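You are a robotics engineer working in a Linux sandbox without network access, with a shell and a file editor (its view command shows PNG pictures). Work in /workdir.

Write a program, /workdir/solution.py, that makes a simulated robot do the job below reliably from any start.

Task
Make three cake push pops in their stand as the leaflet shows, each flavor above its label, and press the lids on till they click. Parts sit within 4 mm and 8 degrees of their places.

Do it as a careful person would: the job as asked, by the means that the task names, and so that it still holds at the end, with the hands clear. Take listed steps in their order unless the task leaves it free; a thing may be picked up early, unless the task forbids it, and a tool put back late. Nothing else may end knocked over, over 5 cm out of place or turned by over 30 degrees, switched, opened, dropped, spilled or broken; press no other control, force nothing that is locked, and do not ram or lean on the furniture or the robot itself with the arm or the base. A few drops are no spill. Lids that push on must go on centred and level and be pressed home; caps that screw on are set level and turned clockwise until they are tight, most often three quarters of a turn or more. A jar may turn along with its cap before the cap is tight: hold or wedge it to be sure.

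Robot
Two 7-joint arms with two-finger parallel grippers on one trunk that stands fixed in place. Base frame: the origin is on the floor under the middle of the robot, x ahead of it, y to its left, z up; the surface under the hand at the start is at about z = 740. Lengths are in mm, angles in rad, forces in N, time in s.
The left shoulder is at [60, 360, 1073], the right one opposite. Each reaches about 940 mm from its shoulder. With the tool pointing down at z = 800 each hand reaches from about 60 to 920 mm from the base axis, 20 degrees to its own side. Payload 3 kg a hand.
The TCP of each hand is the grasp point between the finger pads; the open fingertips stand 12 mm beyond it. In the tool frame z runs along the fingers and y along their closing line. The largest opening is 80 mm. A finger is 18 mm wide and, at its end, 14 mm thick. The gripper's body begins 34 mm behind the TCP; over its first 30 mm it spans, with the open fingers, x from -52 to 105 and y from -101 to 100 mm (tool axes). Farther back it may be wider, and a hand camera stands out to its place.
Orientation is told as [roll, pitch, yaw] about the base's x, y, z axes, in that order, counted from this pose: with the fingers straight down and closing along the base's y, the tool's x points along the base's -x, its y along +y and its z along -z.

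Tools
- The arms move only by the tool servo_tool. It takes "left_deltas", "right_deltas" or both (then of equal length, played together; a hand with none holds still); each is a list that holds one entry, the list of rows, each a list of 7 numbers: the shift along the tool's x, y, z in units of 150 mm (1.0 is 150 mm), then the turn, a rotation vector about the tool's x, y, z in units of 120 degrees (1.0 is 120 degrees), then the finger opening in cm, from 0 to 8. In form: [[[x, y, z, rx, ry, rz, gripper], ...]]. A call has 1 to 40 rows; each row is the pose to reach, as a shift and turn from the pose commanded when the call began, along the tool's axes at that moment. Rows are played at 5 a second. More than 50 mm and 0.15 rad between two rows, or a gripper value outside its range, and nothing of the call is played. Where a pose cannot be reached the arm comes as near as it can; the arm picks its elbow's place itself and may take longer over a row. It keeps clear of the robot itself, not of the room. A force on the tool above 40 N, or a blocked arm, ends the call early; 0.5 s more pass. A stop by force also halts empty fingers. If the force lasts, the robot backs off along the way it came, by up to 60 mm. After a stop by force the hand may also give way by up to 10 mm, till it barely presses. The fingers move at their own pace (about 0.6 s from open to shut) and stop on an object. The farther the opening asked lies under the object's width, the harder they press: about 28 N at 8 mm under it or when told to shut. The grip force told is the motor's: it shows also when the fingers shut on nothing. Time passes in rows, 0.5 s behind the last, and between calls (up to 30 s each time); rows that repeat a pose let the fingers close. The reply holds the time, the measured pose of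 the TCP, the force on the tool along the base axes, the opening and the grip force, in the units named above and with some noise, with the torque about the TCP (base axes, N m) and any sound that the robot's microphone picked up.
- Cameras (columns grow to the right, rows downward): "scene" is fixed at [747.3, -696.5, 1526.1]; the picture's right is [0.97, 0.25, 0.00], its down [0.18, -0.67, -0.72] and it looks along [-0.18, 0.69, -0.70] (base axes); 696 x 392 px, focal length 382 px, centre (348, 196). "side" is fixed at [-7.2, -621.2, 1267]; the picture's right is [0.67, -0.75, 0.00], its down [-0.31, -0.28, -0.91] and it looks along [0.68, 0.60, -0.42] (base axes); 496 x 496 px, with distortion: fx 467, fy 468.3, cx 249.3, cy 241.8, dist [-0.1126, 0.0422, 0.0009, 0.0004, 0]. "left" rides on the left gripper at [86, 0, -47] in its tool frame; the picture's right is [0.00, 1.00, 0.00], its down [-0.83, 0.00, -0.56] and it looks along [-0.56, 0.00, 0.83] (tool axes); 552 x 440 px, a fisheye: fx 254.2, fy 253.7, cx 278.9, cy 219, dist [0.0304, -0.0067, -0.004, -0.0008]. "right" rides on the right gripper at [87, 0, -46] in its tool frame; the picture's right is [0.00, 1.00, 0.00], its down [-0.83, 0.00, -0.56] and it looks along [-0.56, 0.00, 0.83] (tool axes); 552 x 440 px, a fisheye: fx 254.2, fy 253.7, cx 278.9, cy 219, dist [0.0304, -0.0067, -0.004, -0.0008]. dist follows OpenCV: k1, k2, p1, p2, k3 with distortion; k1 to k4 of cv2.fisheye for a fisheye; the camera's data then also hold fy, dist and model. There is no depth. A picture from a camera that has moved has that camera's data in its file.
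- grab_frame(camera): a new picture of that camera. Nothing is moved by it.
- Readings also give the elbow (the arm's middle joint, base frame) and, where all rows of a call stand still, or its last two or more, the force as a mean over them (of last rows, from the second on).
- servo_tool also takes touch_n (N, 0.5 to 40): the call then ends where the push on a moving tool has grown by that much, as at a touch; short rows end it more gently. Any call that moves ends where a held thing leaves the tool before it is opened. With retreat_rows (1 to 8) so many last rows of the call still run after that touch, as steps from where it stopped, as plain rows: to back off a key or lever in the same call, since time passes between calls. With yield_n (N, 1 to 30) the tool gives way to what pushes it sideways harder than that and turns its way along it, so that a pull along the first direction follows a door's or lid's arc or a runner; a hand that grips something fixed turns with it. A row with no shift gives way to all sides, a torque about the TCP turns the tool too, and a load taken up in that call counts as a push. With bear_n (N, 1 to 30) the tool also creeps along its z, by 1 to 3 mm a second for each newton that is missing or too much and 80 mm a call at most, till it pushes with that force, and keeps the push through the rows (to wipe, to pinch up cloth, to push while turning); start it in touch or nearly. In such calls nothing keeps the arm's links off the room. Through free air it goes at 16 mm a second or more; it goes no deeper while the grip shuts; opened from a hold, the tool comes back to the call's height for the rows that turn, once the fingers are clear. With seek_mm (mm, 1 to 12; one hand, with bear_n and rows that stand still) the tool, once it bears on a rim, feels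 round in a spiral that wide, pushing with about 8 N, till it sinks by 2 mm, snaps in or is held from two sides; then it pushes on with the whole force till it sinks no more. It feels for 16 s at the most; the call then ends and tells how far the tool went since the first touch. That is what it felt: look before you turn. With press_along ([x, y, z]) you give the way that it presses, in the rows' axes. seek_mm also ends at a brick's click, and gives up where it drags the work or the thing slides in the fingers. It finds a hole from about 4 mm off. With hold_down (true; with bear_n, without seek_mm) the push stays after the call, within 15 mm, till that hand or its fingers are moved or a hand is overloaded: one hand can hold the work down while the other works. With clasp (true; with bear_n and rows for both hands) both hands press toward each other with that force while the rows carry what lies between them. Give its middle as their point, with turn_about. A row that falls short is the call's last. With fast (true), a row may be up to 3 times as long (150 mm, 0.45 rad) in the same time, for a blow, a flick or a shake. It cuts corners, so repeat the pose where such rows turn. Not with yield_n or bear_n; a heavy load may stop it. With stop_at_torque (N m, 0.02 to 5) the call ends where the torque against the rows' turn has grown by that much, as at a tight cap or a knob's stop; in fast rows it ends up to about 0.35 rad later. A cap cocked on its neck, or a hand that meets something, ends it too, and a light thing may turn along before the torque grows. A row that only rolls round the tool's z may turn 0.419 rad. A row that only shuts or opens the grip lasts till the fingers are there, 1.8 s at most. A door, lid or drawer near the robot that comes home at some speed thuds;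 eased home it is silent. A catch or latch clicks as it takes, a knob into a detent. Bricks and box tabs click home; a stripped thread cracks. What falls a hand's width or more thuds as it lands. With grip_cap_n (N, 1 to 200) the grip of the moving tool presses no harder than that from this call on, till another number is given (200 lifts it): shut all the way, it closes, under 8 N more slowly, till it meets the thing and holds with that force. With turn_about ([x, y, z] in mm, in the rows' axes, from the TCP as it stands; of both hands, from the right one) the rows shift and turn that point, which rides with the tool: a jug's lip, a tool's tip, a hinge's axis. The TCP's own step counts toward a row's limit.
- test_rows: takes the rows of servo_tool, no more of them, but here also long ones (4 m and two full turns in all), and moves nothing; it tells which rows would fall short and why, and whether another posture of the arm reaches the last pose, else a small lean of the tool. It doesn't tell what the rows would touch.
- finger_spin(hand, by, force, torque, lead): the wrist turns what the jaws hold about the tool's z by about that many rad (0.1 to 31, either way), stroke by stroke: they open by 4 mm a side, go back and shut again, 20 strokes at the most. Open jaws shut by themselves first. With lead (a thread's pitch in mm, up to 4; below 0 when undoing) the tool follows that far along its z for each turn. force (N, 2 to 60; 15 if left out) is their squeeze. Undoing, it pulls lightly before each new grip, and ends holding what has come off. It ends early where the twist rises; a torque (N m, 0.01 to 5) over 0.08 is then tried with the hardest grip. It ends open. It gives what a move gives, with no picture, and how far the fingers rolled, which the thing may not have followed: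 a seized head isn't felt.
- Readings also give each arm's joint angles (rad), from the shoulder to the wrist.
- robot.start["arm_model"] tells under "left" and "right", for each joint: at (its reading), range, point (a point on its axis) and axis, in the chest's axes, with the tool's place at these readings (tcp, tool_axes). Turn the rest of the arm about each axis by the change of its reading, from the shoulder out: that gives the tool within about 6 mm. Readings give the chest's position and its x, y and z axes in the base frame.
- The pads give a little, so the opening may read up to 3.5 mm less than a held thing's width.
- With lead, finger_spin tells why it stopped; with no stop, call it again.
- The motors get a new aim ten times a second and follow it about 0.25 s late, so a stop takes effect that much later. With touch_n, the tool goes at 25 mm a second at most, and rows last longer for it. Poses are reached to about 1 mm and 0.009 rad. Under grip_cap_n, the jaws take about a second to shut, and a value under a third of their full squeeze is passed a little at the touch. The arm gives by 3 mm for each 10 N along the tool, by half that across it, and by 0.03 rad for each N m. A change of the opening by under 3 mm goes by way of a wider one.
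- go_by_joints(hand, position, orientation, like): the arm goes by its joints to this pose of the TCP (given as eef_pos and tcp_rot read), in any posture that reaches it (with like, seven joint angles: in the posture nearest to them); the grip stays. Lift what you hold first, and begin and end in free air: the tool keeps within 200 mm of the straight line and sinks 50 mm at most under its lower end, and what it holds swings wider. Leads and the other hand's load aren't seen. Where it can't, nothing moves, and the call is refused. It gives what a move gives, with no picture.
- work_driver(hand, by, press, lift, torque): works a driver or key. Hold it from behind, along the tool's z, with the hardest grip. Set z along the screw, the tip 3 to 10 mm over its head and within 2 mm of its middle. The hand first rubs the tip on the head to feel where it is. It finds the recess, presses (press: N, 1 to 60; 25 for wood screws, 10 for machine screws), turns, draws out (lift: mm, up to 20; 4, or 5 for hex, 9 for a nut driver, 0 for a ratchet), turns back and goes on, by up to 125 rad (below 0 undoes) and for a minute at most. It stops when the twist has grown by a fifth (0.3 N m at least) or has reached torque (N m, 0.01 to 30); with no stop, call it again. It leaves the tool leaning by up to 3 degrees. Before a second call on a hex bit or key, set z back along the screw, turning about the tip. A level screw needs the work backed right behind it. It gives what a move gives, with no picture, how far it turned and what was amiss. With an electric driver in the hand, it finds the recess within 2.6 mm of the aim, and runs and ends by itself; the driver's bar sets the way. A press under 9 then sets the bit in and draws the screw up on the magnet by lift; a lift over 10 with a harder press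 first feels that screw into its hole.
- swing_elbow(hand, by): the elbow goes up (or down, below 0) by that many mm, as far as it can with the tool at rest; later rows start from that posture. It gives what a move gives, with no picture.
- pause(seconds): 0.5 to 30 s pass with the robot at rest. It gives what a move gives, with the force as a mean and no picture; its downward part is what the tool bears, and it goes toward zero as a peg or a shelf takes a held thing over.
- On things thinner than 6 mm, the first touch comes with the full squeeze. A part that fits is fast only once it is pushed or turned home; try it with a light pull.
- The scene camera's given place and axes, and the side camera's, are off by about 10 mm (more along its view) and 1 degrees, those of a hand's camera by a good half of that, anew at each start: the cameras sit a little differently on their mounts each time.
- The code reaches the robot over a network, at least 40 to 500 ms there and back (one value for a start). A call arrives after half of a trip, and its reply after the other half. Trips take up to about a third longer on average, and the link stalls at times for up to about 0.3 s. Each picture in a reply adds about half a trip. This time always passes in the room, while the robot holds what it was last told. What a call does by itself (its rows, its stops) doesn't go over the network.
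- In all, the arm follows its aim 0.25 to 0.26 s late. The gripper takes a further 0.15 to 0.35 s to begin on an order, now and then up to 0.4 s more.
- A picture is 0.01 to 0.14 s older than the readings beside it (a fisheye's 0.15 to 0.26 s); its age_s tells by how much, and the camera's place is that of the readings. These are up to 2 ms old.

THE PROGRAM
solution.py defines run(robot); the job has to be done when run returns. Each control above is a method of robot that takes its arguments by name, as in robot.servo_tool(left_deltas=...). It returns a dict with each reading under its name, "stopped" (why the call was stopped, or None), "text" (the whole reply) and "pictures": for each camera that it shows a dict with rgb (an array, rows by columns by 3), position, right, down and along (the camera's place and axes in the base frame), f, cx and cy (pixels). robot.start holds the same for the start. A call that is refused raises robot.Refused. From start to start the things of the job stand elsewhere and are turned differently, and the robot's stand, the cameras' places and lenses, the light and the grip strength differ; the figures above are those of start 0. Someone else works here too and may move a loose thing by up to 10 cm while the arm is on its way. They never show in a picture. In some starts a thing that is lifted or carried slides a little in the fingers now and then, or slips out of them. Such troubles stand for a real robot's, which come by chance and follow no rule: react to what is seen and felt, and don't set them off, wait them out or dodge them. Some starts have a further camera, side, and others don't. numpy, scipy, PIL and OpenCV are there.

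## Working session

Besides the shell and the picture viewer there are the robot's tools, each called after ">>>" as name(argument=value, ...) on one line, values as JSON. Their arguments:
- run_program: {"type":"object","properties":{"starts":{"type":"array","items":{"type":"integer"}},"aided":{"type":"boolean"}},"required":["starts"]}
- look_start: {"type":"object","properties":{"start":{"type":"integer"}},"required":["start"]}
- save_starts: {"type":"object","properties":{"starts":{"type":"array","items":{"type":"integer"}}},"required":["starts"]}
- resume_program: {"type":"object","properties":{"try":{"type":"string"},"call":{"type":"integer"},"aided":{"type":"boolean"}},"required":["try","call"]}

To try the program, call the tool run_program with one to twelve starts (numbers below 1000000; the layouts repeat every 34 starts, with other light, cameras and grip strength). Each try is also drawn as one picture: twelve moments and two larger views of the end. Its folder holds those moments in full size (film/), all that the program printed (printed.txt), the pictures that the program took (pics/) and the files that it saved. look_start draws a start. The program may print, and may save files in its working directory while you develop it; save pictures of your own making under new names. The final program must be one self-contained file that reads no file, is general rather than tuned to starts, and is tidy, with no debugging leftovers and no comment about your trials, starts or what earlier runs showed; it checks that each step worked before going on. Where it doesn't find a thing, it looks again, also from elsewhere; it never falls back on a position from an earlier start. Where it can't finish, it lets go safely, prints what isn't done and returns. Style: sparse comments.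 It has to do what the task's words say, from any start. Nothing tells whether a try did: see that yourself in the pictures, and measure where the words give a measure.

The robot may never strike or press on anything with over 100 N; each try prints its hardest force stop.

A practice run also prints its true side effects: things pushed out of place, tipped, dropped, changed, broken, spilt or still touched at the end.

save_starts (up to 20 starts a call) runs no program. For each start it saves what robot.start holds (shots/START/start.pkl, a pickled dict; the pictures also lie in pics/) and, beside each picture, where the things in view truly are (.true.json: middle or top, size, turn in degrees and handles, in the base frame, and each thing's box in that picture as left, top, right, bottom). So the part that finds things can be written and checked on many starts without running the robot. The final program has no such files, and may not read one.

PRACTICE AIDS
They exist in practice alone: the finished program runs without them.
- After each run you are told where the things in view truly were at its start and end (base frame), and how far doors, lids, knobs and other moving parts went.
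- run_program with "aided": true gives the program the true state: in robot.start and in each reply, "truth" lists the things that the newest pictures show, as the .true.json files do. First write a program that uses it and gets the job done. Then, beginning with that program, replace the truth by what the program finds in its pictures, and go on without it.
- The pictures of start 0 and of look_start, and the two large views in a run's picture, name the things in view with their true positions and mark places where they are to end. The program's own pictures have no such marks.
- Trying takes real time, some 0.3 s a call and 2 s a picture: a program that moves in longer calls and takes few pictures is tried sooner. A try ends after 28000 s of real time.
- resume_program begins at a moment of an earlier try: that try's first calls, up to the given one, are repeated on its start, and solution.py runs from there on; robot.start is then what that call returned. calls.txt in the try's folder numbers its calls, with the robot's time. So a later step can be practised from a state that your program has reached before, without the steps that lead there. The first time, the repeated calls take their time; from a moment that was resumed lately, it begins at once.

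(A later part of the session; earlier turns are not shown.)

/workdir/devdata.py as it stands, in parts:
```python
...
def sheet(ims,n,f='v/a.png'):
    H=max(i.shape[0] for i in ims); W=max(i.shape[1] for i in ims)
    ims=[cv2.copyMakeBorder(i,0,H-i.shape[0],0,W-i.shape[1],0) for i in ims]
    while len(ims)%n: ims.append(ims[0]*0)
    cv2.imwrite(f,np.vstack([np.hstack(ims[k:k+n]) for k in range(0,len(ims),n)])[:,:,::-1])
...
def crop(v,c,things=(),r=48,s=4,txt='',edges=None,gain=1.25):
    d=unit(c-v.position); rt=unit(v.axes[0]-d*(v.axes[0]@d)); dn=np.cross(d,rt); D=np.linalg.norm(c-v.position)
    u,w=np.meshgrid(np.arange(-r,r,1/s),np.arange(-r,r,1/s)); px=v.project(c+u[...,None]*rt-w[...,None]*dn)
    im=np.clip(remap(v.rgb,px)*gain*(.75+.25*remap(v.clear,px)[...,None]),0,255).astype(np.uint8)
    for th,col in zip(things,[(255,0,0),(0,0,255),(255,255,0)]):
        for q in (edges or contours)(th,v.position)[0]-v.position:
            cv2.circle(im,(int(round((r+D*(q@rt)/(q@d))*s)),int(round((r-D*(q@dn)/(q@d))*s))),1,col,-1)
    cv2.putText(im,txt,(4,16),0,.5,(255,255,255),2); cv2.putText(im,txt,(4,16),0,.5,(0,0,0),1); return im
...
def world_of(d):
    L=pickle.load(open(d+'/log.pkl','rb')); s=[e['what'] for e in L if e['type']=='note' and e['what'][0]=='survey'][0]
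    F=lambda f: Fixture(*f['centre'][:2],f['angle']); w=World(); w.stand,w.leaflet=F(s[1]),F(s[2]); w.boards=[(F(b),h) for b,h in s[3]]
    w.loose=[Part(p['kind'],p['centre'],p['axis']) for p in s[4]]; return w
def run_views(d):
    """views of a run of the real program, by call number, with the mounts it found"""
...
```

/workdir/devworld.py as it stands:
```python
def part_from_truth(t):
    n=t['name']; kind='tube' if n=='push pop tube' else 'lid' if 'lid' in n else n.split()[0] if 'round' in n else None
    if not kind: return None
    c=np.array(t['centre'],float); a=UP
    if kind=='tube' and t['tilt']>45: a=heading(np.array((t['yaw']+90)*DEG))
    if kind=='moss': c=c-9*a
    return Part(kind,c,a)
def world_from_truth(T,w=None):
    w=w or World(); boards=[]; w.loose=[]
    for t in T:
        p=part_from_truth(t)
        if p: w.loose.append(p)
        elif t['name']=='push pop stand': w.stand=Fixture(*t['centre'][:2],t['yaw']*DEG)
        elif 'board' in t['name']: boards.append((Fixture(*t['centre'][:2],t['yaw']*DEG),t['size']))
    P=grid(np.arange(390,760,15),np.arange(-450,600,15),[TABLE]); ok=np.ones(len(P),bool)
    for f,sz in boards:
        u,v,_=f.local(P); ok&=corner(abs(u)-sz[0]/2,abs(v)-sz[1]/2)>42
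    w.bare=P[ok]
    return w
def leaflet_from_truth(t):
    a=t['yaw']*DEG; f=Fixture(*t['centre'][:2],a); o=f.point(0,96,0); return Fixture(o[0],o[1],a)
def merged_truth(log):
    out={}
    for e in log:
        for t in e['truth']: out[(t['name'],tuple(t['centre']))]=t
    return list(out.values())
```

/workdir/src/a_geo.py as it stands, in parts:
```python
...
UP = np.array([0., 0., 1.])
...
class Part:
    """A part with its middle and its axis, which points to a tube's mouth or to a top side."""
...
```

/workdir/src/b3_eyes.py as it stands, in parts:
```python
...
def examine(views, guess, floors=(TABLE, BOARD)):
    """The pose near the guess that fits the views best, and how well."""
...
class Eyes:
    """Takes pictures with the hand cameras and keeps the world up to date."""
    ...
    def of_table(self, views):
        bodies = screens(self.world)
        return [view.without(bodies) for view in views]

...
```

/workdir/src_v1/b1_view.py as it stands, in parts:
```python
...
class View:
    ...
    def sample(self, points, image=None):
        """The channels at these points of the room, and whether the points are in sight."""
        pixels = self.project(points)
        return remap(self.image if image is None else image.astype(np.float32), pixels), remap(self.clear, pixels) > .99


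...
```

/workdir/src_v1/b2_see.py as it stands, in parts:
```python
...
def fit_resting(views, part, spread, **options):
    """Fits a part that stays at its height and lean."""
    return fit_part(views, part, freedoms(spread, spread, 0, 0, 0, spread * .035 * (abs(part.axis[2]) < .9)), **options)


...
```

```bash
cd /workdir && export OMP_NUM_THREADS=1 && python3 ev.py runs/020_*
```

```text
020_start10 |tu DROP#35[599 232 960]->[544 462 833]/90 slipped over the place#35 seated([ 1 -2  2],q0.19)#38 seated([-1 -1  3],q0.20)#41 s s s |tu |tu |tu> |tu elbow(0.8>0.2,1mm)#100 |co elbow(0.8>0.2,1mm)#126 |be |le DROP#163[422 312 938]->[369 447 752]/0 thud slipped over the place#164 seated([ 6 -1 -3],q0.22)#167 seated([-0  5 -5],q0.19)#170 perched([444 282 876],q0.22)#170 s |le |mo DROP#201[629 235 950]->[768 355 757]/129 thud slipped over the place#202 seated([ 0  0 -0],q0.26)#205 seated([-2  1 -1],q0.18)#208 perched([598 221 883],q0.23)#208 s |mo DROP#221[587 236 941]->[587 238 899]/0 slipped over the place#222 seated([3 5 1],q0.38)#225 |mo |mo>22 tilt130 tilt129 elbow(0.9>0.1,2mm)#260 held(3mm,0deg,q0.46)#262 |mo>9 tilt129 tilt130 held(2mm,0deg,q0.41)#281 |mo |li held(3mm,14deg,q0.66)#322 target(0mm,q0.39)#326 held(2mm,20deg,q0.70)#328 regrasp#328 held(3mm,0deg,q0.64)#331 |li DROP#345[612 236 937]->[733 441 764]/128 thud slipped over the place#346 seated([-4 -1 -1],q0.25)#349 seated([3 1 1],q0.16)#352 perched([595 216 880],q0.22)#352 s |li tilt18 nt#359 |li tilt11 tilt18 held(3mm,0deg,q0.58)#370 target(2mm,q0.25)#370 target(2mm,q0.34)#372 target(3mm,q0.28)#374 short20#376 target(2mm,q0.29)#378 target(3mm,q0.32)#380 target(1mm,q0.28)#382 short17#384 target(3mm,q0.28)#386 target(1mm,q0.30)#388 target(2mm,q0.29)#390 short16#391 held(0mm,8deg,q0.64)#393 target(1mm,q0.30)#393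 target(2mm,q0.29)#395 short16#397 held(7mm,9deg,q0.62)#399 target(2mm,q0.27)#399 target(1mm,q0.30)#401 regrasp#401 elbow(0.5>0.2,2mm)#410 stand moved#418 |li snap p894.5 |li tilt19 nt#448 |li tilt8 nt#451 |li tilt18 nt#454 |li nt#457 |li tilt19 nt#460 |li tilt19 tilt19 held(3mm,0deg,q0.56)#471 short19#475 short20#480 short20#486 short20#492 short17#496 short17#502 regrasp#503 |li tilt9 tilt19 nt#515 |li tilt19 nt#518 |li tilt20 nt#523 |li tilt20 tilt20 held(5mm,5deg,q0.59)#536 short20#540 short19#543 short17#546 short15#552 short14#557 short13#562 regrasp#563 held(3mm,7deg,q0.60)#566 |li tilt19 nt#573 |li tilt9 nt#576 |li tilt18 held(5mm,0deg,q0.60)#590 short20#593 short18#598 short17#602 short17#608 short17#614 short17#620 regrasp#621 |li tilt20 nt#635
020_start18 |tu |tu |tu |co |be |le DROP#122[415 164 951]->[385 277 752]/0 thud slipped over the place#123 seated([-6  4 -4],q0.31)#126 seated([ 5  1 -4],q0.21)#129 perched([428 152 888],q0.26)#129 s |le |mo SLIP#157@[763.5, 333.7, 764.4] |mo SLIP#175@[772.7, 137.9, 764.4] |mo> |mo |li thud DROP#234[638 187 937]->[ 711 -133  819]/0 slipped over the place#234 seated([-0 -1  4],q0.30)#237 seated([ 1 -1  3],q0.26)#240 perched([592 223 880],q0.31)#240 s |li tilt16 nt#246 |li snap p894.4 |li snap p894.0 |li> tilt17 tilt18 held(8mm,14deg,q0.48)#311 |li tilt20 nt#318 |li nt#321 |li tilt17 nt#326 |li again(0.39,0.39)#331 held(6mm,16deg,q0.57)#337 short16#341 short16#346 short15#349 short13#355 short13#359 short12#365 regrasp#366 |li tilt17 nt#378 |li tilt19 tilt11 nt#383 |li tilt8 tilt9 held(5mm,7deg,q0.59)#396 short18#400 short17#403 short18#408 short16#413 short16#418 short17#423 regrasp#424 held(2mm,5deg,q0.60)#427 |li tilt18 nt#436 |li tilt11 nt#439 |li tilt18 nt#444 |li nt#449 |li tilt9 tilt16 nt#454 |li tilt21 nt#457
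020_start19 |tu held(3mm,0deg,q0.44)#37 |tu |tu> |tu |le DROP#107[690  28 937]->[705  -7 760]/90 slipped over the place#108 seated([-5  4  5],q0.33)#111 seated([ 0  0 -1],q0.15)#117 perched([682  60 888],q0.26)#117 s |le>35 tilt90 nt#125 |le> tilt93 tilt94 held(2mm,5deg,q0.71)#137 |le seated([ 1 -3 -2],q0.47)#161 |be DROP#171[701 126 936]->[744 105 763]/115 slipped over the place#172 seated([1 6 1],q0.21)#175 seated([ 0  0 -1],q0.12)#178 perched([681 142 880],q0.25)#178 s |be>158
020_start23 |tu thud DROP#35[676  60 959]->[654 265 835]/89 slipped#35 s |tu short6#54 |tu |tu>162
020_start27 |tu |tu |tu |le |be SLIP#106@[712.9, 177.5, 765.1] |co DROP#129[434 261 935]->[404 371 752]/0 thud slipped over the place#130 seated([-2  2  1],q0.21)#133 seated([ 1 -0  0],q0.13)#139 perched([446 238 880],q0.23)#139 s |co nt#145 |co |mo |mo |mo elbow(0.7>0.1,1mm)#206 DROP#207[434 265 940]->[439 391 761]/0 slipped over the place#208 seated([-1 -1 -1],q0.22)#211 seated([-1 -1 -1],q0.20)#215 perched([443 239 873],q0.24)#215 elbow(0.9>0.2,0mm)#217 s |mo |li snap p894.1 |li snap p893.9 |li DROP#296[422 247 934]->[344 247 752]/180 thud slipped over the place#297 seated([ 7 -1  6],q0.30)#300 seated([-1 -1  3],q0.29)#303 perched([439 237 886],q0.29)#303 s |li tilt16 nt#313 |li> nt#318 |li> tilt11 tilt8 held(7mm,53deg,q0.59)#329 |li tilt18 nt#338 |li tilt19 tilt12 nt#343 |li tilt9 tilt20 nt#351 |li tilt20 tilt12 nt#358 |li again(0.40,0.38)#361 tilt10 tilt16 nt#363 |li tilt21 nt#366 |li tilt20 nt#371 |li tilt19 nt#379 |li tilt8 tilt18 nt#384 |li tilt21 nt#387
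020_start32 clear#26 held(2mm,5deg,q0.58)#37 |tu> |tu |tu> |tu |tu> |tu |le DROP#153[672 -77 931]->[ 582 -104  760]/90 thud slipped over the place#154 seated([-1  7 -2],q0.26)#157 seated([-2 -3  1],q0.24)#160 perched([693 -88 872],q0.25)#160 s |le> tilt90 tilt90 elbow(1.4>0.2,2mm)#173 |le |be |co |mo |mo DROP#258[696 -26 937]->[ 919 -265  822]/0 slipped over the place#258 seated([0 0 0],q0.26)#261 seated([ 0  4 -2],q0.23)#266 perched([688 -24 891],q0.45)#266 s |mo target(4mm,q0.35)#282 target(3mm,q0.33)#284 target(4mm,q0.34)#286 target(4mm,q0.35)#288 held(0mm,5deg,q0.57)#290 target(4mm,q0.36)#290 target(4mm,q0.37)#292 short29#293 STOP#296[692.5, -2.4, 922.6] stopped in row 3 (right hand): the force on the tool passed  target(1mm,q0.40)#297 target(1mm,q0.39)#299 target(1mm,q0.40)#301 short26#303 target(1mm,q0.40)#305 short26#309 target(3mm,q0.40)#313 STOP#316[700.6, -3.7, 914.0] stopped in row 3 (right hand): the force on the tool passed  held(4mm,7deg,q0.64)#317 target(3mm,q0.34)#317 |mo>10 again(0.15,0.15)#328 tilt131 nt#328 |mo held(10mm,1deg,q0.52)#341 |li again(0.16,0.16)#355 nt#355 |li SLIP#363@[778.0, -285.3, 823.3] slipped#363 s |li snap p894.1 |li DROP#400[709  11 945]->[868 161 767]/39 slipped over the place#401 seated([-2 -1 -3],q0.30)#404 seated([ 1 -4  2],q0.29)#409 perched([697 -14 884],q0.31)#409 s perched([692  77 870],q0.36)#412 perched([691 -16 880],q0.37)#412 s |li seated([-0 -2  3],q0.53)#434 snap p894.2 |li>18 again(0.00,0.33)#444 tilt22 nt#444 |li> again(0.00,0.48)#447 tilt83 nt#447 |li> again(0.00,0.47)#450 tilt85 nt#450 |li>14 again(0.00,0.46)#453 tilt84 nt#453 |li>23 again(0.00,0.53)#456 tilt126 nt#456 |li>26 again(0.00,0.50)#459 tilt121 nt#459 |li>24 again(0.00,0.54)#462 tilt121 nt#462 |li>23 again(0.00,0.49)#465 tilt121 nt#465 |li>36 again(0.00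,0.53)#468 tilt122 nt#468 |li> again(0.00,0.33)#471 tilt21 nt#471 |li>24 again(0.00,0.51)#474 tilt118 nt#474 |li>24 again(0.00,0.52)#477 tilt122 nt#477 |li>31 again(0.00,0.51)#480 tilt127 nt#480 |li>29 again(0.00,0.54)#483 tilt118 nt#483
```

```bash
cd /workdir && export OMP_NUM_THREADS=1 && cat > t_flip.py <<'EOF'
exec(open('devdata.py').read())
import sys
data=[]
for d in sorted(glob.glob('runs/020_*'))+['runs/017_start1','runs/017_start31','runs/017_start29','runs/019_start8']:
    get,L=run_views(d); w=world_of(d); w.loose=[]; w.filled=[['tube']]*3; E=Eyes(None,w); seen={}
    for e in L:
        if e.get('tag') in('pick','search') and e['n']>200:
            for t in e['truth']:
                if 'lid' in t['name'] and t['centre'][2]<790 and np.linalg.norm(np.array(t['centre'])-e['frame'][0])<(130 if e['tag']=='pick' else 280):
                    key=(tuple(t['centre']),e['tag'],int(e['frame'][0][2]//40))
                    if key in seen: continue
                    v=E.of_table([get(e['n'])])[0]
                    if v.sample(np.array([t['centre']],float))[1][0]: seen[key]=1; data.append((d[5:],v,t))
pickle.dump([(d,{k:x for k,x in vars(v).items()},t) for d,v,t in data],open('v/lids.pkl','wb'))
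fl=[x for x in data if x[2]['tilt']>150]; print(len(data),len(fl))
ims=[]
for d,v,t in fl[:12]:
    c=np.array(t['centre'],float); p,q=fit_resting([v],Part('lid',c,-UP),3); e,qe=examine([v],Part('lid',c))
    ims.append(crop(v,c,[p],r=45,s=3.5,txt='%s %d q%.2f other %.2f'%(d[9:],v.n,q,qe)))
sheet(ims,4)
EOF
python3 t_flip.py
```

```text
85 20
```

View /workdir/v/a.png

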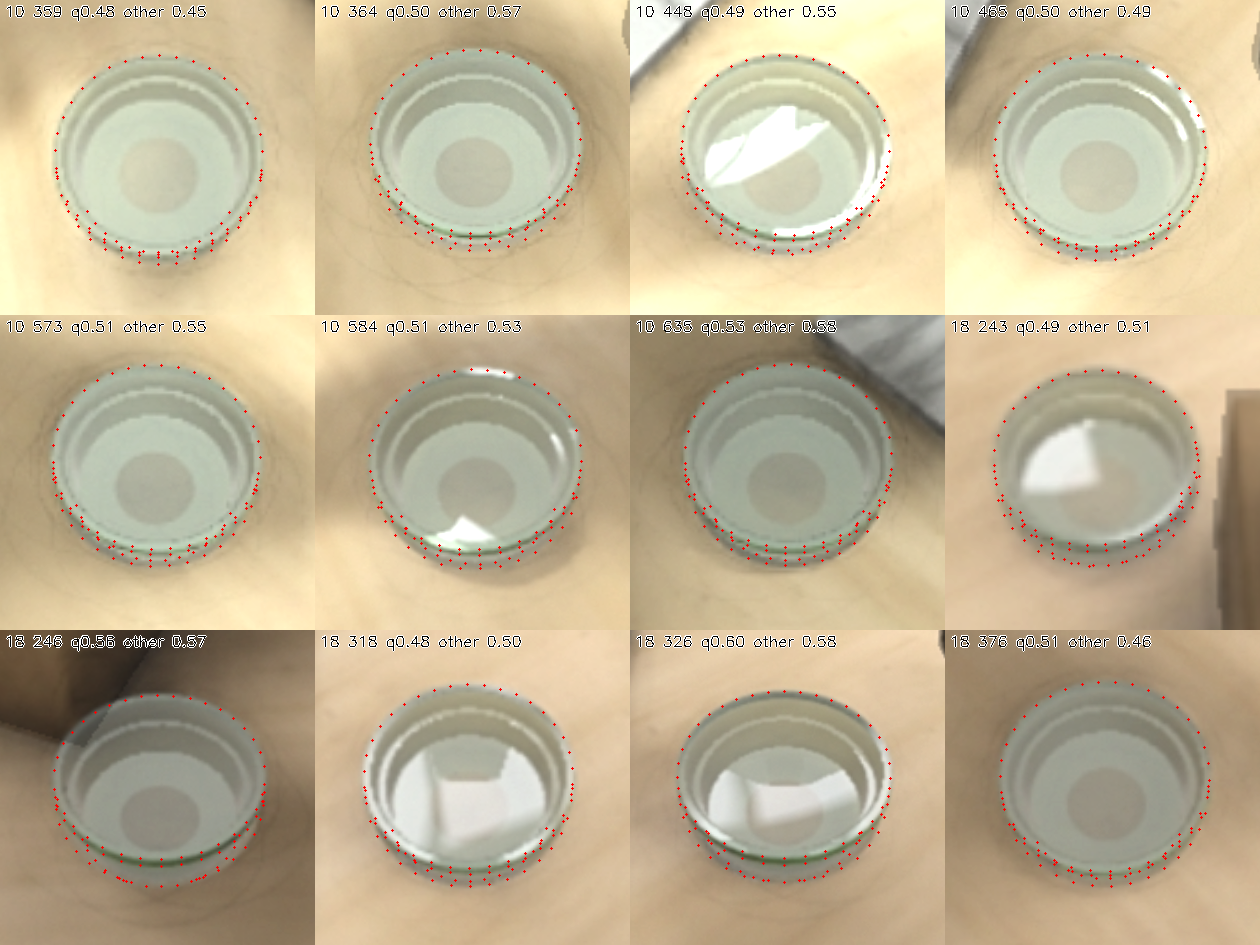

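```bash
cd /workdir && cat mk_dev.sh && wc -l src/*.py && cat src/a_geo.py
```

```text
cat src/a_geo.py src/b1_view.py src/b2_see.py src/b3_eyes.py src/c_arms.py src/d_job.py dev_log.py > solution.py
  493 src/a_geo.py
  174 src/b1_view.py
  195 src/b2_see.py
  365 src/b3_eyes.py
  111 src/c_arms.py
  410 src/d_job.py
 1748 total
"""Makes three cake push pops: tubes into the stand, then flavor rounds, moss rounds and lids.

Lengths are in mm. A hand's pose is [x, y, z, pitch, yaw]; the closing line always stays level.
"""
import contextlib
import copy
import itertools
import re

import cv2
import numpy as np
from scipy import ndimage
from scipy.spatial.transform import Rotation

HANDS = ('left', 'right')
SIDE = {'left': 1, 'right': -1}
FLAVORS = ('cocoa', 'berry', 'lemon')
UP = np.array([0., 0., 1.])
DEG = np.pi / 180

TABLE, BOARD, LABEL, DECK, MOUTH = 740., 748., 791.5, 810., 878.
STAND_HALF, HOLE_PITCH = (125., 40.), 85.
LEAFLET_HALF, LEAFLET_TOP, LEAFLET_DEPTH, LEAFLET_LEAN = 210., 1005., 200., 27 * DEG

# Each part as cylinders (radius, from, to) along its axis, and the height of its middle when seated.
ROUND = ((20.5, -12.5, 12.5),)
SHAPE = {'tube': ((25, -4, 64), (4, -64, -4)), 'cup': ((25, -4, 64),), 'lid': ((29, -12, 12),),
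         'moss': ROUND + ((10, 12.5, 30.5),), **dict.fromkeys(FLAVORS, ROUND)}
COUNT = {'tube': 3, 'lid': 3, 'moss': 3, **dict.fromkeys(FLAVORS, 1)}
SEAT = {'tube': 814., 'lid': 882., 'moss': 851., **dict.fromkeys(FLAVORS, 826.)}
# Tilt in degrees when lying.
ON_SIDE = {'tube': 90, 'lid': 121, 'moss': 129, **dict.fromkeys(FLAVORS, 90)}
# Grasp point along the axis, finger opening for the approach, squeeze.
GRASP = {'tube': (47, 61, 15), 'lid': (4.5, 71, 14), **dict.fromkeys(FLAVORS + ('moss',), (12.5, 56, 6))}


def unit(v):
    v = np.asarray(v, float)
    return v / (np.linalg.norm(v, axis=-1, keepdims=True) + 1e-12)


def wrap(angle):
    return (angle + np.pi) % (2 * np.pi) - np.pi


def heading(angle):
    return np.stack([np.cos(angle), np.sin(angle), np.zeros_like(angle)], -1)


def grid(*axes):
    return np.stack(np.meshgrid(*axes, indexing='ij'), -1).reshape(-1, len(axes)).astype(float)


def tool_axes(pose):
    """Rotation matrices whose columns are the tool's x, y and z."""
    pitch, ahead = pose[..., 3:4], heading(pose[..., 4])
    return np.stack([UP * np.sin(pitch) - ahead * np.cos(pitch), np.cross(UP, ahead),
                     -UP * np.cos(pitch) - ahead * np.sin(pitch)], -1)


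def shifted(pose, shift):
    return pose + np.r_[shift, 0, 0]


class Part:
    """A part with its middle and its axis, which points to a tube's mouth or to a top side."""

    def __init__(self, kind, centre, axis=UP):
        self.kind, self.centre, self.axis = kind, np.array(centre, float), unit(axis)
        self.views = []

    @property
    def lying(self):
        return abs(self.axis[2]) < .7

    @property
    def azimuth(self):
        return np.arctan2(self.axis[1], self.axis[0])

    def placed(self, position, axes):
        """From a tool's axes to the room."""
        return Part(self.kind, position + axes @ self.centre, axes @ self.axis)

    def held(self, position, axes):
        """From the room to a tool's axes."""
        return Part(self.kind, (self.centre - position) @ axes, self.axis @ axes)

    def at(self, along):
        return self.centre + along * self.axis

    def distance(self, points):
        """Distance from the points to the part and to the space under it."""
        best = np.inf
        for radius, low, high in SHAPE[self.kind]:
            d = points - self.at((low + high) / 2)
            d[..., 2] = np.maximum(d[..., 2], 0)
            along = d @ self.axis
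            across = np.sqrt(np.maximum((d * d).sum(-1) - along ** 2, 0))
            best = np.minimum(best, corner(across - radius, abs(along) - (high - low) / 2))
        return best


def outline(part, count=12):
    """Points on the rims of a part's cylinders."""
    u = unit(np.cross(part.axis, [0, 1, .01]))
    ring = heading(np.arange(count) * 2 * np.pi / count) @ [u, np.cross(part.axis, u), part.axis]
    return np.vstack([part.at(z) + radius * ring for radius, *ends in SHAPE[part.kind] for z in ends])


def corner(*gaps):
    """Signed distance to a box-like body, from the gaps to its faces."""
    return np.sqrt(sum(np.maximum(g, 0) ** 2 for g in gaps)) + np.minimum(np.maximum.reduce(gaps), 0)


class Fixture:
    """The stand or the leaflet: a point on the table and the direction of the long side."""

    def __init__(self, x, y, angle):
        self.centre, self.angle = np.array([x, y, 0.]), angle
        self.along, self.front = heading(angle), heading(angle - np.pi / 2)

    def point(self, along, front, z):
        return self.centre + np.multiply.outer(along, self.along) + np.multiply.outer(front, self.front) \
            + np.multiply.outer(z, UP)

    def local(self, points):
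        d = points - self.centre
        return d @ self.along, d @ self.front, d[..., 2]


class World:
    """What is known to be where."""

    def __init__(self):
        self.stand = self.leaflet = None
        self.boards, self.loose = [], []
        self.filled = [[], [], []]
        self.bare = np.zeros((0, 3))

    def hole(self, slot, z=DECK):
        return self.stand.point((slot - 1) * HOLE_PITCH, 0, z)

    def of_kind(self, kind):
        return [part for part in self.loose if part.kind == kind]

    def seated(self):
        return [Part(kind, self.hole(slot, SEAT[kind])) for slot in range(3) for kind in self.filled[slot]]

    def board_distance(self, points):
        best = np.full(points.shape[:-1], np.inf)
        for board, half in self.boards:
            u, v, _ = board.local(points)
            best = np.minimum(best, corner(abs(u) - half[0], abs(v) - half[1]))
        return best

    def height(self, points):
        """Height of the points over the table, or over a board at or near them."""
        return points[..., 2] - np.where(self.board_distance(points) < 4, BOARD, TABLE)

    def stand_distance(self, points):
        u, v, z = self.stand.local(points)
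        return corner(abs(u) - STAND_HALF[0], abs(v) - STAND_HALF[1], z - DECK)

    def leaflet_distance(self, points):
        u, v, z = self.leaflet.local(points)
        face = v * np.cos(LEAFLET_LEAN) + (z - TABLE) * np.sin(LEAFLET_LEAN)
        return np.minimum(corner(abs(u) - LEAFLET_HALF, face, z - LEAFLET_TOP) - 4, v + LEAFLET_DEPTH)

    def distance(self, points, skip=()):
        best = np.minimum(self.stand_distance(points), self.leaflet_distance(points))
        low, high = points.reshape(-1, 3).min(0), points.reshape(-1, 3).max(0)
        for part in self.loose + [p for p in self.seated() if p.kind in ('tube', 'lid')]:
            near = np.all((part.centre > low - 100) & (part.centre < high + 100))
            if near and not any(np.linalg.norm(part.centre - s.centre) < 1 for s in skip):
                best = np.minimum(best, part.distance(points))
        return best


# ---------------------------------------------------------------- reach and clearance

SHOULDER = {hand: np.array([60., 360. * SIDE[hand], 1073.]) for hand in HANDS}
UPPER_ARM, FOREARM, FOREARM_BEND, WRIST_OFFSET, WRIST_TO_TCP = 326.6, 392.8, 12.1 * DEG, 88., 207.
PALM = np.vstack([grid([-16, 0, 16], np.linspace(-94, 94, 17), [-34]),
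                  grid([-19, 19], np.linspace(-101, 101, 15), [-44, -70]),
                  grid([-19, 19], np.linspace(-90, 90, 9), [-100]),
                  grid([-52, -40, -29], [-16, 0, 16], [-45, -62, -80]),
                  [[x, y, z] for x, z in ((85, -44), (95, -54), (105, -65), (69, -56), (50, -72)) for y in (-14, 0, 14)]])
FINGER = np.array([[x * w, y, z] for x in (-1, 0, 1)
                   for w, y, z in ((9, 0, 12), (9, 14, 12), (9, 15, 0), (10, 20, -12), (11, 25, -23))])
CAMERA, CAMERA_VIEW = np.array([86, 0, -47.]), np.array([-.56, 0, .83])
PARKED = (380, 480, 1080, 0, 20)
BLOCKED = 50.


def bearing(hand, pose):
    d = pose[..., :3] - SHOULDER[hand]
    return np.arctan2(d[..., 1], d[..., 0])


def unwound(hand, pose):
    """The same pose with its yaw in the turn that the last joint can reach."""
    pose = np.array(pose, float)
    middle = bearing(hand, pose) - SIDE[hand] * np.pi / 4
    pose[..., 4] = middle + wrap(pose[..., 4] - middle)
    return pose


def posture(hand, poses):
    """Elbow-up arm for the poses: joint angles, slack to the limits (under 0: out of reach), wrist, forearm."""
    x, _, z = np.moveaxis(tool_axes(poses), -1, 0)
    root = poses[..., :3] - WRIST_TO_TCP * z - SHOULDER[hand]
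    fore = unit(unit(root * [1, 1, 0]) - .2 * z)
    for _ in range(8):
        side = unit(fore - z * (fore * z).sum(-1, keepdims=True))
        wrist = root - WRIST_OFFSET * side
        reach = np.linalg.norm(wrist, axis=-1)
        span = np.clip(reach, 100, UPPER_ARM + FOREARM - .1)
        rise = np.arcsin(wrist[..., 2] / reach)
        upper = rise + np.arccos((UPPER_ARM ** 2 + span ** 2 - FOREARM ** 2) / (2 * UPPER_ARM * span))
        lower = rise - np.arccos((FOREARM ** 2 + span ** 2 - UPPER_ARM ** 2) / (2 * FOREARM * span)) - FOREARM_BEND
        out = unit(wrist * [1, 1, 0])
        last, fore = fore, out * np.cos(lower)[..., None] + UP * np.sin(lower)[..., None]
    hinge, normal = np.cross(side, z), np.cross(UP, out)
    roll = np.arctan2((np.cross(normal, hinge) * fore).sum(-1), (normal * hinge).sum(-1))
    bend = np.arccos(np.clip((fore * z).sum(-1), -1, 1))
    twist = np.arctan2((np.cross(side, x) * z).sum(-1), -(side * x).sum(-1))
    twist = wrap(SIDE[hand] * twist + np.pi / 4) - np.pi / 4
    spare = UPPER_ARM + FOREARM - reach
    slack = np.minimum.reduce([np.sign(spare) * np.sqrt(abs(spare) / 120), (reach - 270) / 80, bend - .2, 2.6 - bend,
                               2.2 - abs(roll), 2.78 - abs(twist + np.pi / 4),
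                               1 - 50 * np.linalg.norm(fore - last, axis=-1)])
    upper = upper + 14.6 * DEG
    joints = np.stack([-SIDE[hand] * np.arctan2(out[..., 1], out[..., 0]), np.pi / 2 - upper, 0 * roll,
                       upper - lower, -SIDE[hand] * roll, bend, twist], -1)
    return joints, slack, wrist + SHOULDER[hand], fore


def hand_points(poses, opening):
    finger = FINGER + [0, opening / 2, 0]
    points = np.vstack([finger, finger * [1, -1, 1], PALM])
    return poses[:, None, :3] + points @ tool_axes(poses).transpose(0, 2, 1)


def strain(world, hand, poses, opening, part=None, least=1.5, wanted=14, skip=()):
    """Cost of each pose for tight joints and little room; BLOCKED or more where it can't be taken."""
    _, slack, wrist, fore = posture(hand, poses)
    cost = np.full(len(poses), 9 * BLOCKED)
    ok = slack > -.6
    if not ok.any():
        return cost
    poses, slack, wrist, fore = poses[ok], slack[ok], wrist[ok], fore[ok]
    points = hand_points(poses, opening)
    room = world.distance(points, [*skip, part] if part else skip).min(1)
    if part:
        room = np.minimum(room, 5 * part.distance(points[:, 2 * len(FINGER):]).min(1))
    z = tool_axes(poses)[..., 2]
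    balls = np.stack([poses[:, :3] - d * z for d in (130, 190, 240)] + [wrist - d * fore for d in (0, 100, 200)], 1)
    from_other_arm = np.linalg.norm(balls[..., :2] - np.multiply(PARKED[:2], [1, -SIDE[hand]]), axis=-1) - 200
    links = np.minimum.reduce([world.distance(balls), balls[..., 2] - BOARD, from_other_arm]) - [55, 60, 55, 80, 75, 65]
    room = np.minimum(room, links.min(1))
    lowest = world.height(points).min(1)
    cost[ok] = 6 * np.clip(1 - room / wanted, 0, 3) ** 2 + 12 * np.clip(.6 - slack, 0, None) ** 2 \
        + .15 * np.clip(5 - lowest, 0, None) + .004 * np.clip(-SIDE[hand] * poses[:, 1], 0, None) \
        + BLOCKED * ((slack < 0) + 3 * ((room < 1.5) | (lowest < least)))
    return cost


def rise_needed(world, poses, opening):
    return np.maximum(3 - world.height(hand_points(poses, opening)).min(1), 0)


# ---------------------------------------------------------------- choice of grasps and ways

YAWS = np.arange(0, 360, 7.5) * DEG
PITCHES = np.arange(-52.5, 53, 7.5) * DEG
# Per kind: height of the middle when it is let go, steepest lean of the hand then.
RELEASE = {'tube': (823, 62 * DEG), 'lid': (882, 16 * DEG), **dict.fromkeys(FLAVORS + ('moss',), (879.5, 31 * DEG))}


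def slant(part, poses):
    """Angle from the tool's back to the part's axis, about the closing line."""
    angle = wrap(np.arctan2(heading(poses[..., 4]) @ part.axis, part.axis[2]) - poses[..., 3])
    return wrap(2 * angle) / 2 if part.kind in FLAVORS else angle


def usual_choices(part):
    """Rows of pitch, yaw, and how far the grasp point is moved ahead and up."""
    return grid(PITCHES, part.azimuth + (np.array([0, np.pi]) if part.lying else YAWS), [0], [0])


def grasps(world, hand, part, choices):
    pitch, yaw, ahead, higher = choices.T
    along, opening, _ = GRASP[part.kind]
    poses = np.column_stack([np.tile(part.centre, (len(yaw), 1)), pitch, yaw])
    if part.kind == 'tube':
        poses[:, :3] += (along - 4 * abs(ahead[:, None])) * part.axis
    else:
        facing = np.clip(-1.5 * tool_axes(poses)[..., 2] @ part.axis, -1, 1)[:, None]
        poses[:, :3] += along * facing * part.axis + ahead[:, None] * heading(yaw)
    rise = np.maximum(higher, np.minimum(rise_needed(world, poses, opening), 6 if part.kind == 'lid' else 3))
    poses[:, 2] += rise
    askew = abs(tool_axes(poses)[..., 1] @ part.axis)
    cost = strain(world, hand, poses, opening, part) + .4 * rise + .3 * abs(ahead) + 150 * askew ** 2
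    return poses, cost + (0 if part.kind == 'tube' else 2 * pitch ** 2)


def seat_poses(world, hand, kind, slot, angle):
    """Poses that let go of a part, held at this slant, in its place."""
    height, steepest = RELEASE[kind]
    tcp = world.hole(slot, height + GRASP[kind][0])
    poses = np.column_stack([np.tile(tcp, (len(YAWS), 1)), np.full(len(YAWS), -angle), world.stand.angle + YAWS])
    if abs(angle) > steepest:
        return poses, np.full(len(poses), 9 * BLOCKED)
    own = Part('tube', world.hole(slot, SEAT['tube']))
    cost = strain(world, hand, poses, 2 * SHAPE[kind][0][0] + 9, wanted=20, skip=[own])
    if kind == 'tube':
        return poses, cost + 8 * (angle - 45 * DEG) ** 2
    return poses, cost + (25 if kind == 'lid' else 8) * angle ** 2


def direct_grasp(world, part, slot):
    """The cheapest grasp from which the part can be seated: cost, hand, pose."""
    best = (np.inf, None, None)
    for hand in HANDS:
        poses, cost = grasps(world, hand, part, usual_choices(part))
        angles = np.round(slant(part, poses) / (5 * DEG)) * 5 * DEG
        for angle in np.unique(angles[cost < BLOCKED]):
            i = np.argmin(np.where(angles == angle, cost, np.inf))
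            if cost[i] < best[0]:
                total = cost[i] + seat_poses(world, hand, part.kind, slot, angle)[1].min()
                best = min(best, (total, hand, poses[i]), key=lambda b: b[0])
    return best


def resting_lean(kind, angle):
    """The lean at which a part held at this slant is laid down: so that it comes to stand, else on its side."""
    lean = angle + np.clip(-angle, -40 * DEG, 57 * DEG)
    return np.where((kind == 'tube') | (abs(lean) > 48 * DEG), np.sign(angle) * ON_SIDE[kind] * DEG,
                    np.clip(lean, -38 * DEG, 38 * DEG))


def relay_grasp(world, part):
    """The cheapest grasp from which the part can be laid down elsewhere: cost, hand, pose."""
    def judge(hand, choices):
        poses, cost = grasps(world, hand, part, choices)
        angle = slant(part, poses)
        lean = resting_lean(part.kind, angle)
        cost += (lean - angle) ** 2
        if part.kind == 'tube':
            cost += BLOCKED * (abs(lean - angle) > 56 * DEG)
        else:
            cost += 10 * abs(lean) + 15 * np.clip(abs(lean - angle - 9 * DEG) - 46 * DEG, 0, None)
        return (cost.min(), hand, poses[cost.argmin()]), choices[np.argsort(cost)[:12]]

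    best = min((judge(hand, usual_choices(part))[0] for hand in HANDS), key=lambda b: b[0])
    rng = np.random.default_rng(0)
    for hand in HANDS if best[0] > 4 else ():
        seeds = usual_choices(part) + [0, 0, 0, 4]
        for spread, count in ((1, 3000), (.7, 500), (.3, 300)):
            choices = seeds[rng.integers(len(seeds), size=count)] + spread * rng.normal(size=(count, 4)) * [.06, .08, 5, 3]
            found, seeds = judge(hand, np.clip(choices, [-1, -9, -6, 0], [1, 18, 6, 6]))
            best = min(best, found, key=lambda b: b[0])
    return best


def held_slant(load):
    return np.arctan2(-load.axis[0], -load.axis[2])


def pose_for(load, centre, lean, yaw):
    """The pose that brings a held part's middle there, its axis leaning so far toward the yaw."""
    pose = np.r_[centre, wrap(lean - held_slant(load)), yaw]
    return shifted(pose, -tool_axes(pose) @ load.centre)


def laying_pose(world, load, spot, yaw):
    """The part as it will rest at the spot, and the pose that lets go of it there."""
    lean = float(resting_lean(load.kind, held_slant(load)))
    part = Part(load.kind, spot, np.sin(lean) * heading(yaw) + np.cos(lean) * UP)
    part.centre -= part.axis * np.mean(SHAPE[load.kind][0][1:])
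    part.centre[2] += TABLE - bottom(part)
    pose = pose_for(load, part.centre, lean, yaw)
    pose[2] += rise_needed(world, pose[None], GRASP[load.kind][1])[0]
    return part if part.lying else resting(load.kind, spot, UP, TABLE), pose


def resting_place(world, hand, load, slot):
    """A free spot and a yaw for laying the held part down so that it can be taken up better."""
    kind, spots = load.kind, world.bare
    room = world.distance(spots + UP * 15)
    placer = min(HANDS, key=lambda h: seat_poses(world, h, kind, slot, 45 * DEG * (kind == 'tube'))[1].min()
                 + 2 * (h != hand))
    far = {h: np.linalg.norm((spots - SHOULDER[h])[:, :2], axis=1) for h in HANDS}
    rank = abs(far[placer] - 460) + 2 * np.clip(far[hand] - 660, 0, None) + 4 * np.clip(110 - room, 0, None) \
        + 2 * np.clip(140 - world.stand_distance(spots), 0, None) + 3 * np.clip(-SIDE[hand] * spots[:, 1] - 120, 0, None) \
        + .15 * np.linalg.norm(spots - world.hole(slot), axis=1) + np.where(room < 50, np.inf, 0)
    best = (np.inf, None, None)
    for _ in range(12):
        if best[0] < 3 or not np.isfinite(rank).any():
            break
        spot = spots[rank.argmin()]
        rank[np.linalg.norm(spots - spot, axis=1) < 55] = np.inf
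        options = []
        for yaw in YAWS[::3]:
            part, pose = laying_pose(world, load, spot, yaw)
            cost = strain(world, hand, pose[None], GRASP[kind][1])[0]
            if cost < BLOCKED and world.distance(part.at(SHAPE[kind][-1][1])[None])[0] > 25:
                options.append((cost, part, yaw))
        for cost, part, yaw in sorted(options, key=lambda o: o[0])[:16 if kind == 'tube' else 1]:
            if cost < best[0]:
                onward = direct_grasp(world, part, slot)[0]
                cost += onward if onward < BLOCKED else BLOCKED + relay_grasp(world, part)[0]
                best = min(best, (cost, spot, yaw), key=lambda b: b[0])
    return best[1:]


def cheapest(poses, cost):
    """The hand and the pose of least cost, which is a function of the hand; None for both if all are blocked."""
    costs = {hand: cost(hand) for hand in HANDS}
    hand = min(HANDS, key=lambda h: costs[h].min())
    return (hand, poses[costs[hand].argmin()]) if costs[hand].min() < BLOCKED else (None, None)


def overlook(world, point, height=975, avoid=None):
    """A hand and a pose from which its camera looks down on the point, if need be not along a certain yaw."""
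    pitch, yaw = grid([0, 20 * DEG, 40 * DEG], YAWS[::2]).T
    poses = np.column_stack([np.tile(np.r_[point[:2], height], (len(yaw), 1)), pitch, yaw])
    poses[:, :3] -= 40 * heading(yaw)
    sight = np.linspace(poses[:, :3] + tool_axes(poses) @ CAMERA, point + 15 * UP, 30, axis=1)
    hidden = np.minimum(world.stand_distance(sight - UP * 80 * (point[2] < DECK)), world.leaflet_distance(sight)).min(1)
    cost = pitch + .1 * np.clip(20 - hidden, 0, 60) + (0 if avoid is None else 8 * (abs(wrap(yaw - avoid)) < 55 * DEG))
    return cheapest(poses, lambda hand: cost + strain(world, hand, poses, 80, wanted=40))


def facing_pose(world, side, along):
    """A hand and a pose from which its camera sees the stand's front (side 1) or back (side -1)."""
    u, v, z, pitch, turn = grid(along + np.array([-50, 0, 50]), [110, 140, 170, 210], [920, 960, 1000],
                                np.arange(-20, 41, 15) * DEG, np.arange(-80, 81, 20) * DEG).T
    camera = world.stand.point(u, side * v, z)
    poses = np.column_stack([camera, pitch, world.stand.angle + side * np.pi / 2 + turn])
    axes = tool_axes(poses)
    poses[:, :3] -= axes @ CAMERA
    sight = unit(world.stand.point(np.array([-HOLE_PITCH, HOLE_PITCH]), side * STAND_HALF[1], LABEL)[:, None] - camera)
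    # The fingers and the palm hide what lies below the picture's middle.
    off = np.arccos((sight * unit(axes @ (CAMERA_VIEW + [.25, 0, .17]))).sum(-1)).max(0)
    cost = 10 * np.clip(off - .5, 0, None) + 20 * np.clip(.55 + side * (sight @ world.stand.front).max(0), 0, None)
    return cheapest(poses, lambda hand: cost + strain(world, hand, poses, 80, wanted=35))


def pushing_pose(world, slot, tips, hand, yaw):
    """A hand and a pose that has the lowest edge of its shut fingers at this height over a tube."""
    pitch, yaws = grid(np.arange(-30, 31, 10) * DEG, YAWS).T
    poses = np.column_stack([np.tile(world.hole(slot, tips), (len(yaws), 1)), pitch, yaws])
    poses[:, :3] -= np.einsum('nij,nj->ni', tool_axes(poses), np.outer(np.sign(pitch), [-7, 0, 0]) + [0, 0, 12])
    own = [Part(kind, world.hole(slot, SEAT[kind])) for kind in ('tube', 'lid')]

    def cost(pusher):
        way = np.maximum(*(strain(world, pusher, shifted(poses, UP * dz), 0, skip=own) for dz in (0, 55)))
        return way + 12 * pitch ** 2 + (abs(unwound(hand, poses)[:, 4] - yaw) if pusher == hand else 5)
    return cheapest(poses, cost)


def way_over(world, hand, start, goal, opening, load=None):
    """Waypoints from over the start to over the goal. A load is carried low, and not over the other tubes."""
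    def at(pose, z):
        return np.r_[pose[:2], z, pose[3:]]

    gates = [goal]
    if load and world.stand_distance(np.r_[goal[:2], DECK][None])[0] < 5:
        gates += [shifted(goal, side * 115 * world.stand.front) for side in (1, -1)]
    tubes = [p.centre for p in world.seated() if p.kind == 'tube' and np.linalg.norm((p.centre - goal[:3])[:2]) > 42]
    best = (np.inf, None)
    for gate in gates:
        lowest, level = sorted([start[2], goal[2] if gate is goal else start[2]])
        for z in [level] + [z for z in (lowest, 865, 920, 960, 1000, 1040, 1090) if z >= lowest]:
            a, b = at(start, max(z, start[2])), at(gate, max(z, goal[2]) if gate is goal else z)
            end = [b] if gate is goal else [b, at(gate, max(z, goal[2])), at(goal, max(z, goal[2]))]
            drawn = [np.r_[SHOULDER[hand][:2] + 500 * unit((p[:3] - SHOULDER[hand])[:2]), z, p[3:] * [0, 1]]
                     for p in (a, (a + b) / 2, b)]
            for way in ([a, *end], [a, drawn[1], *end], [a, drawn[0], drawn[2], *end]):
                cost = (.02 if load else .004) * max(z, level) + .5 * len(way) + (z < level)
                if cost > best[0]:
                    continue
                poses = np.vstack([np.linspace(p, q, int(np.linalg.norm((q - p) * [1, 1, 1, 150, 150]) / 30) + 2)
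                                   for p, q in zip(way, way[1:])])
                cost += strain(world, hand, poses, opening, least=45, wanted=40).max()
                if load:
                    points = poses[:, None, :3] + outline(load, 4) @ tool_axes(poses).transpose(0, 2, 1)
                    room = min(world.distance(points).min(), world.height(points).min() - 15)
                    cost += 6 * max(1 - room / 30, 0) ** 2 + 3 * BLOCKED * (room < 3)
                    cost += 3 * any(np.linalg.norm((poses[:, :3] - c)[:, :2], axis=1).min() < 50 for c in tubes)
                best = min(best, (cost, way), key=lambda b: b[0])
    return best[1]
```

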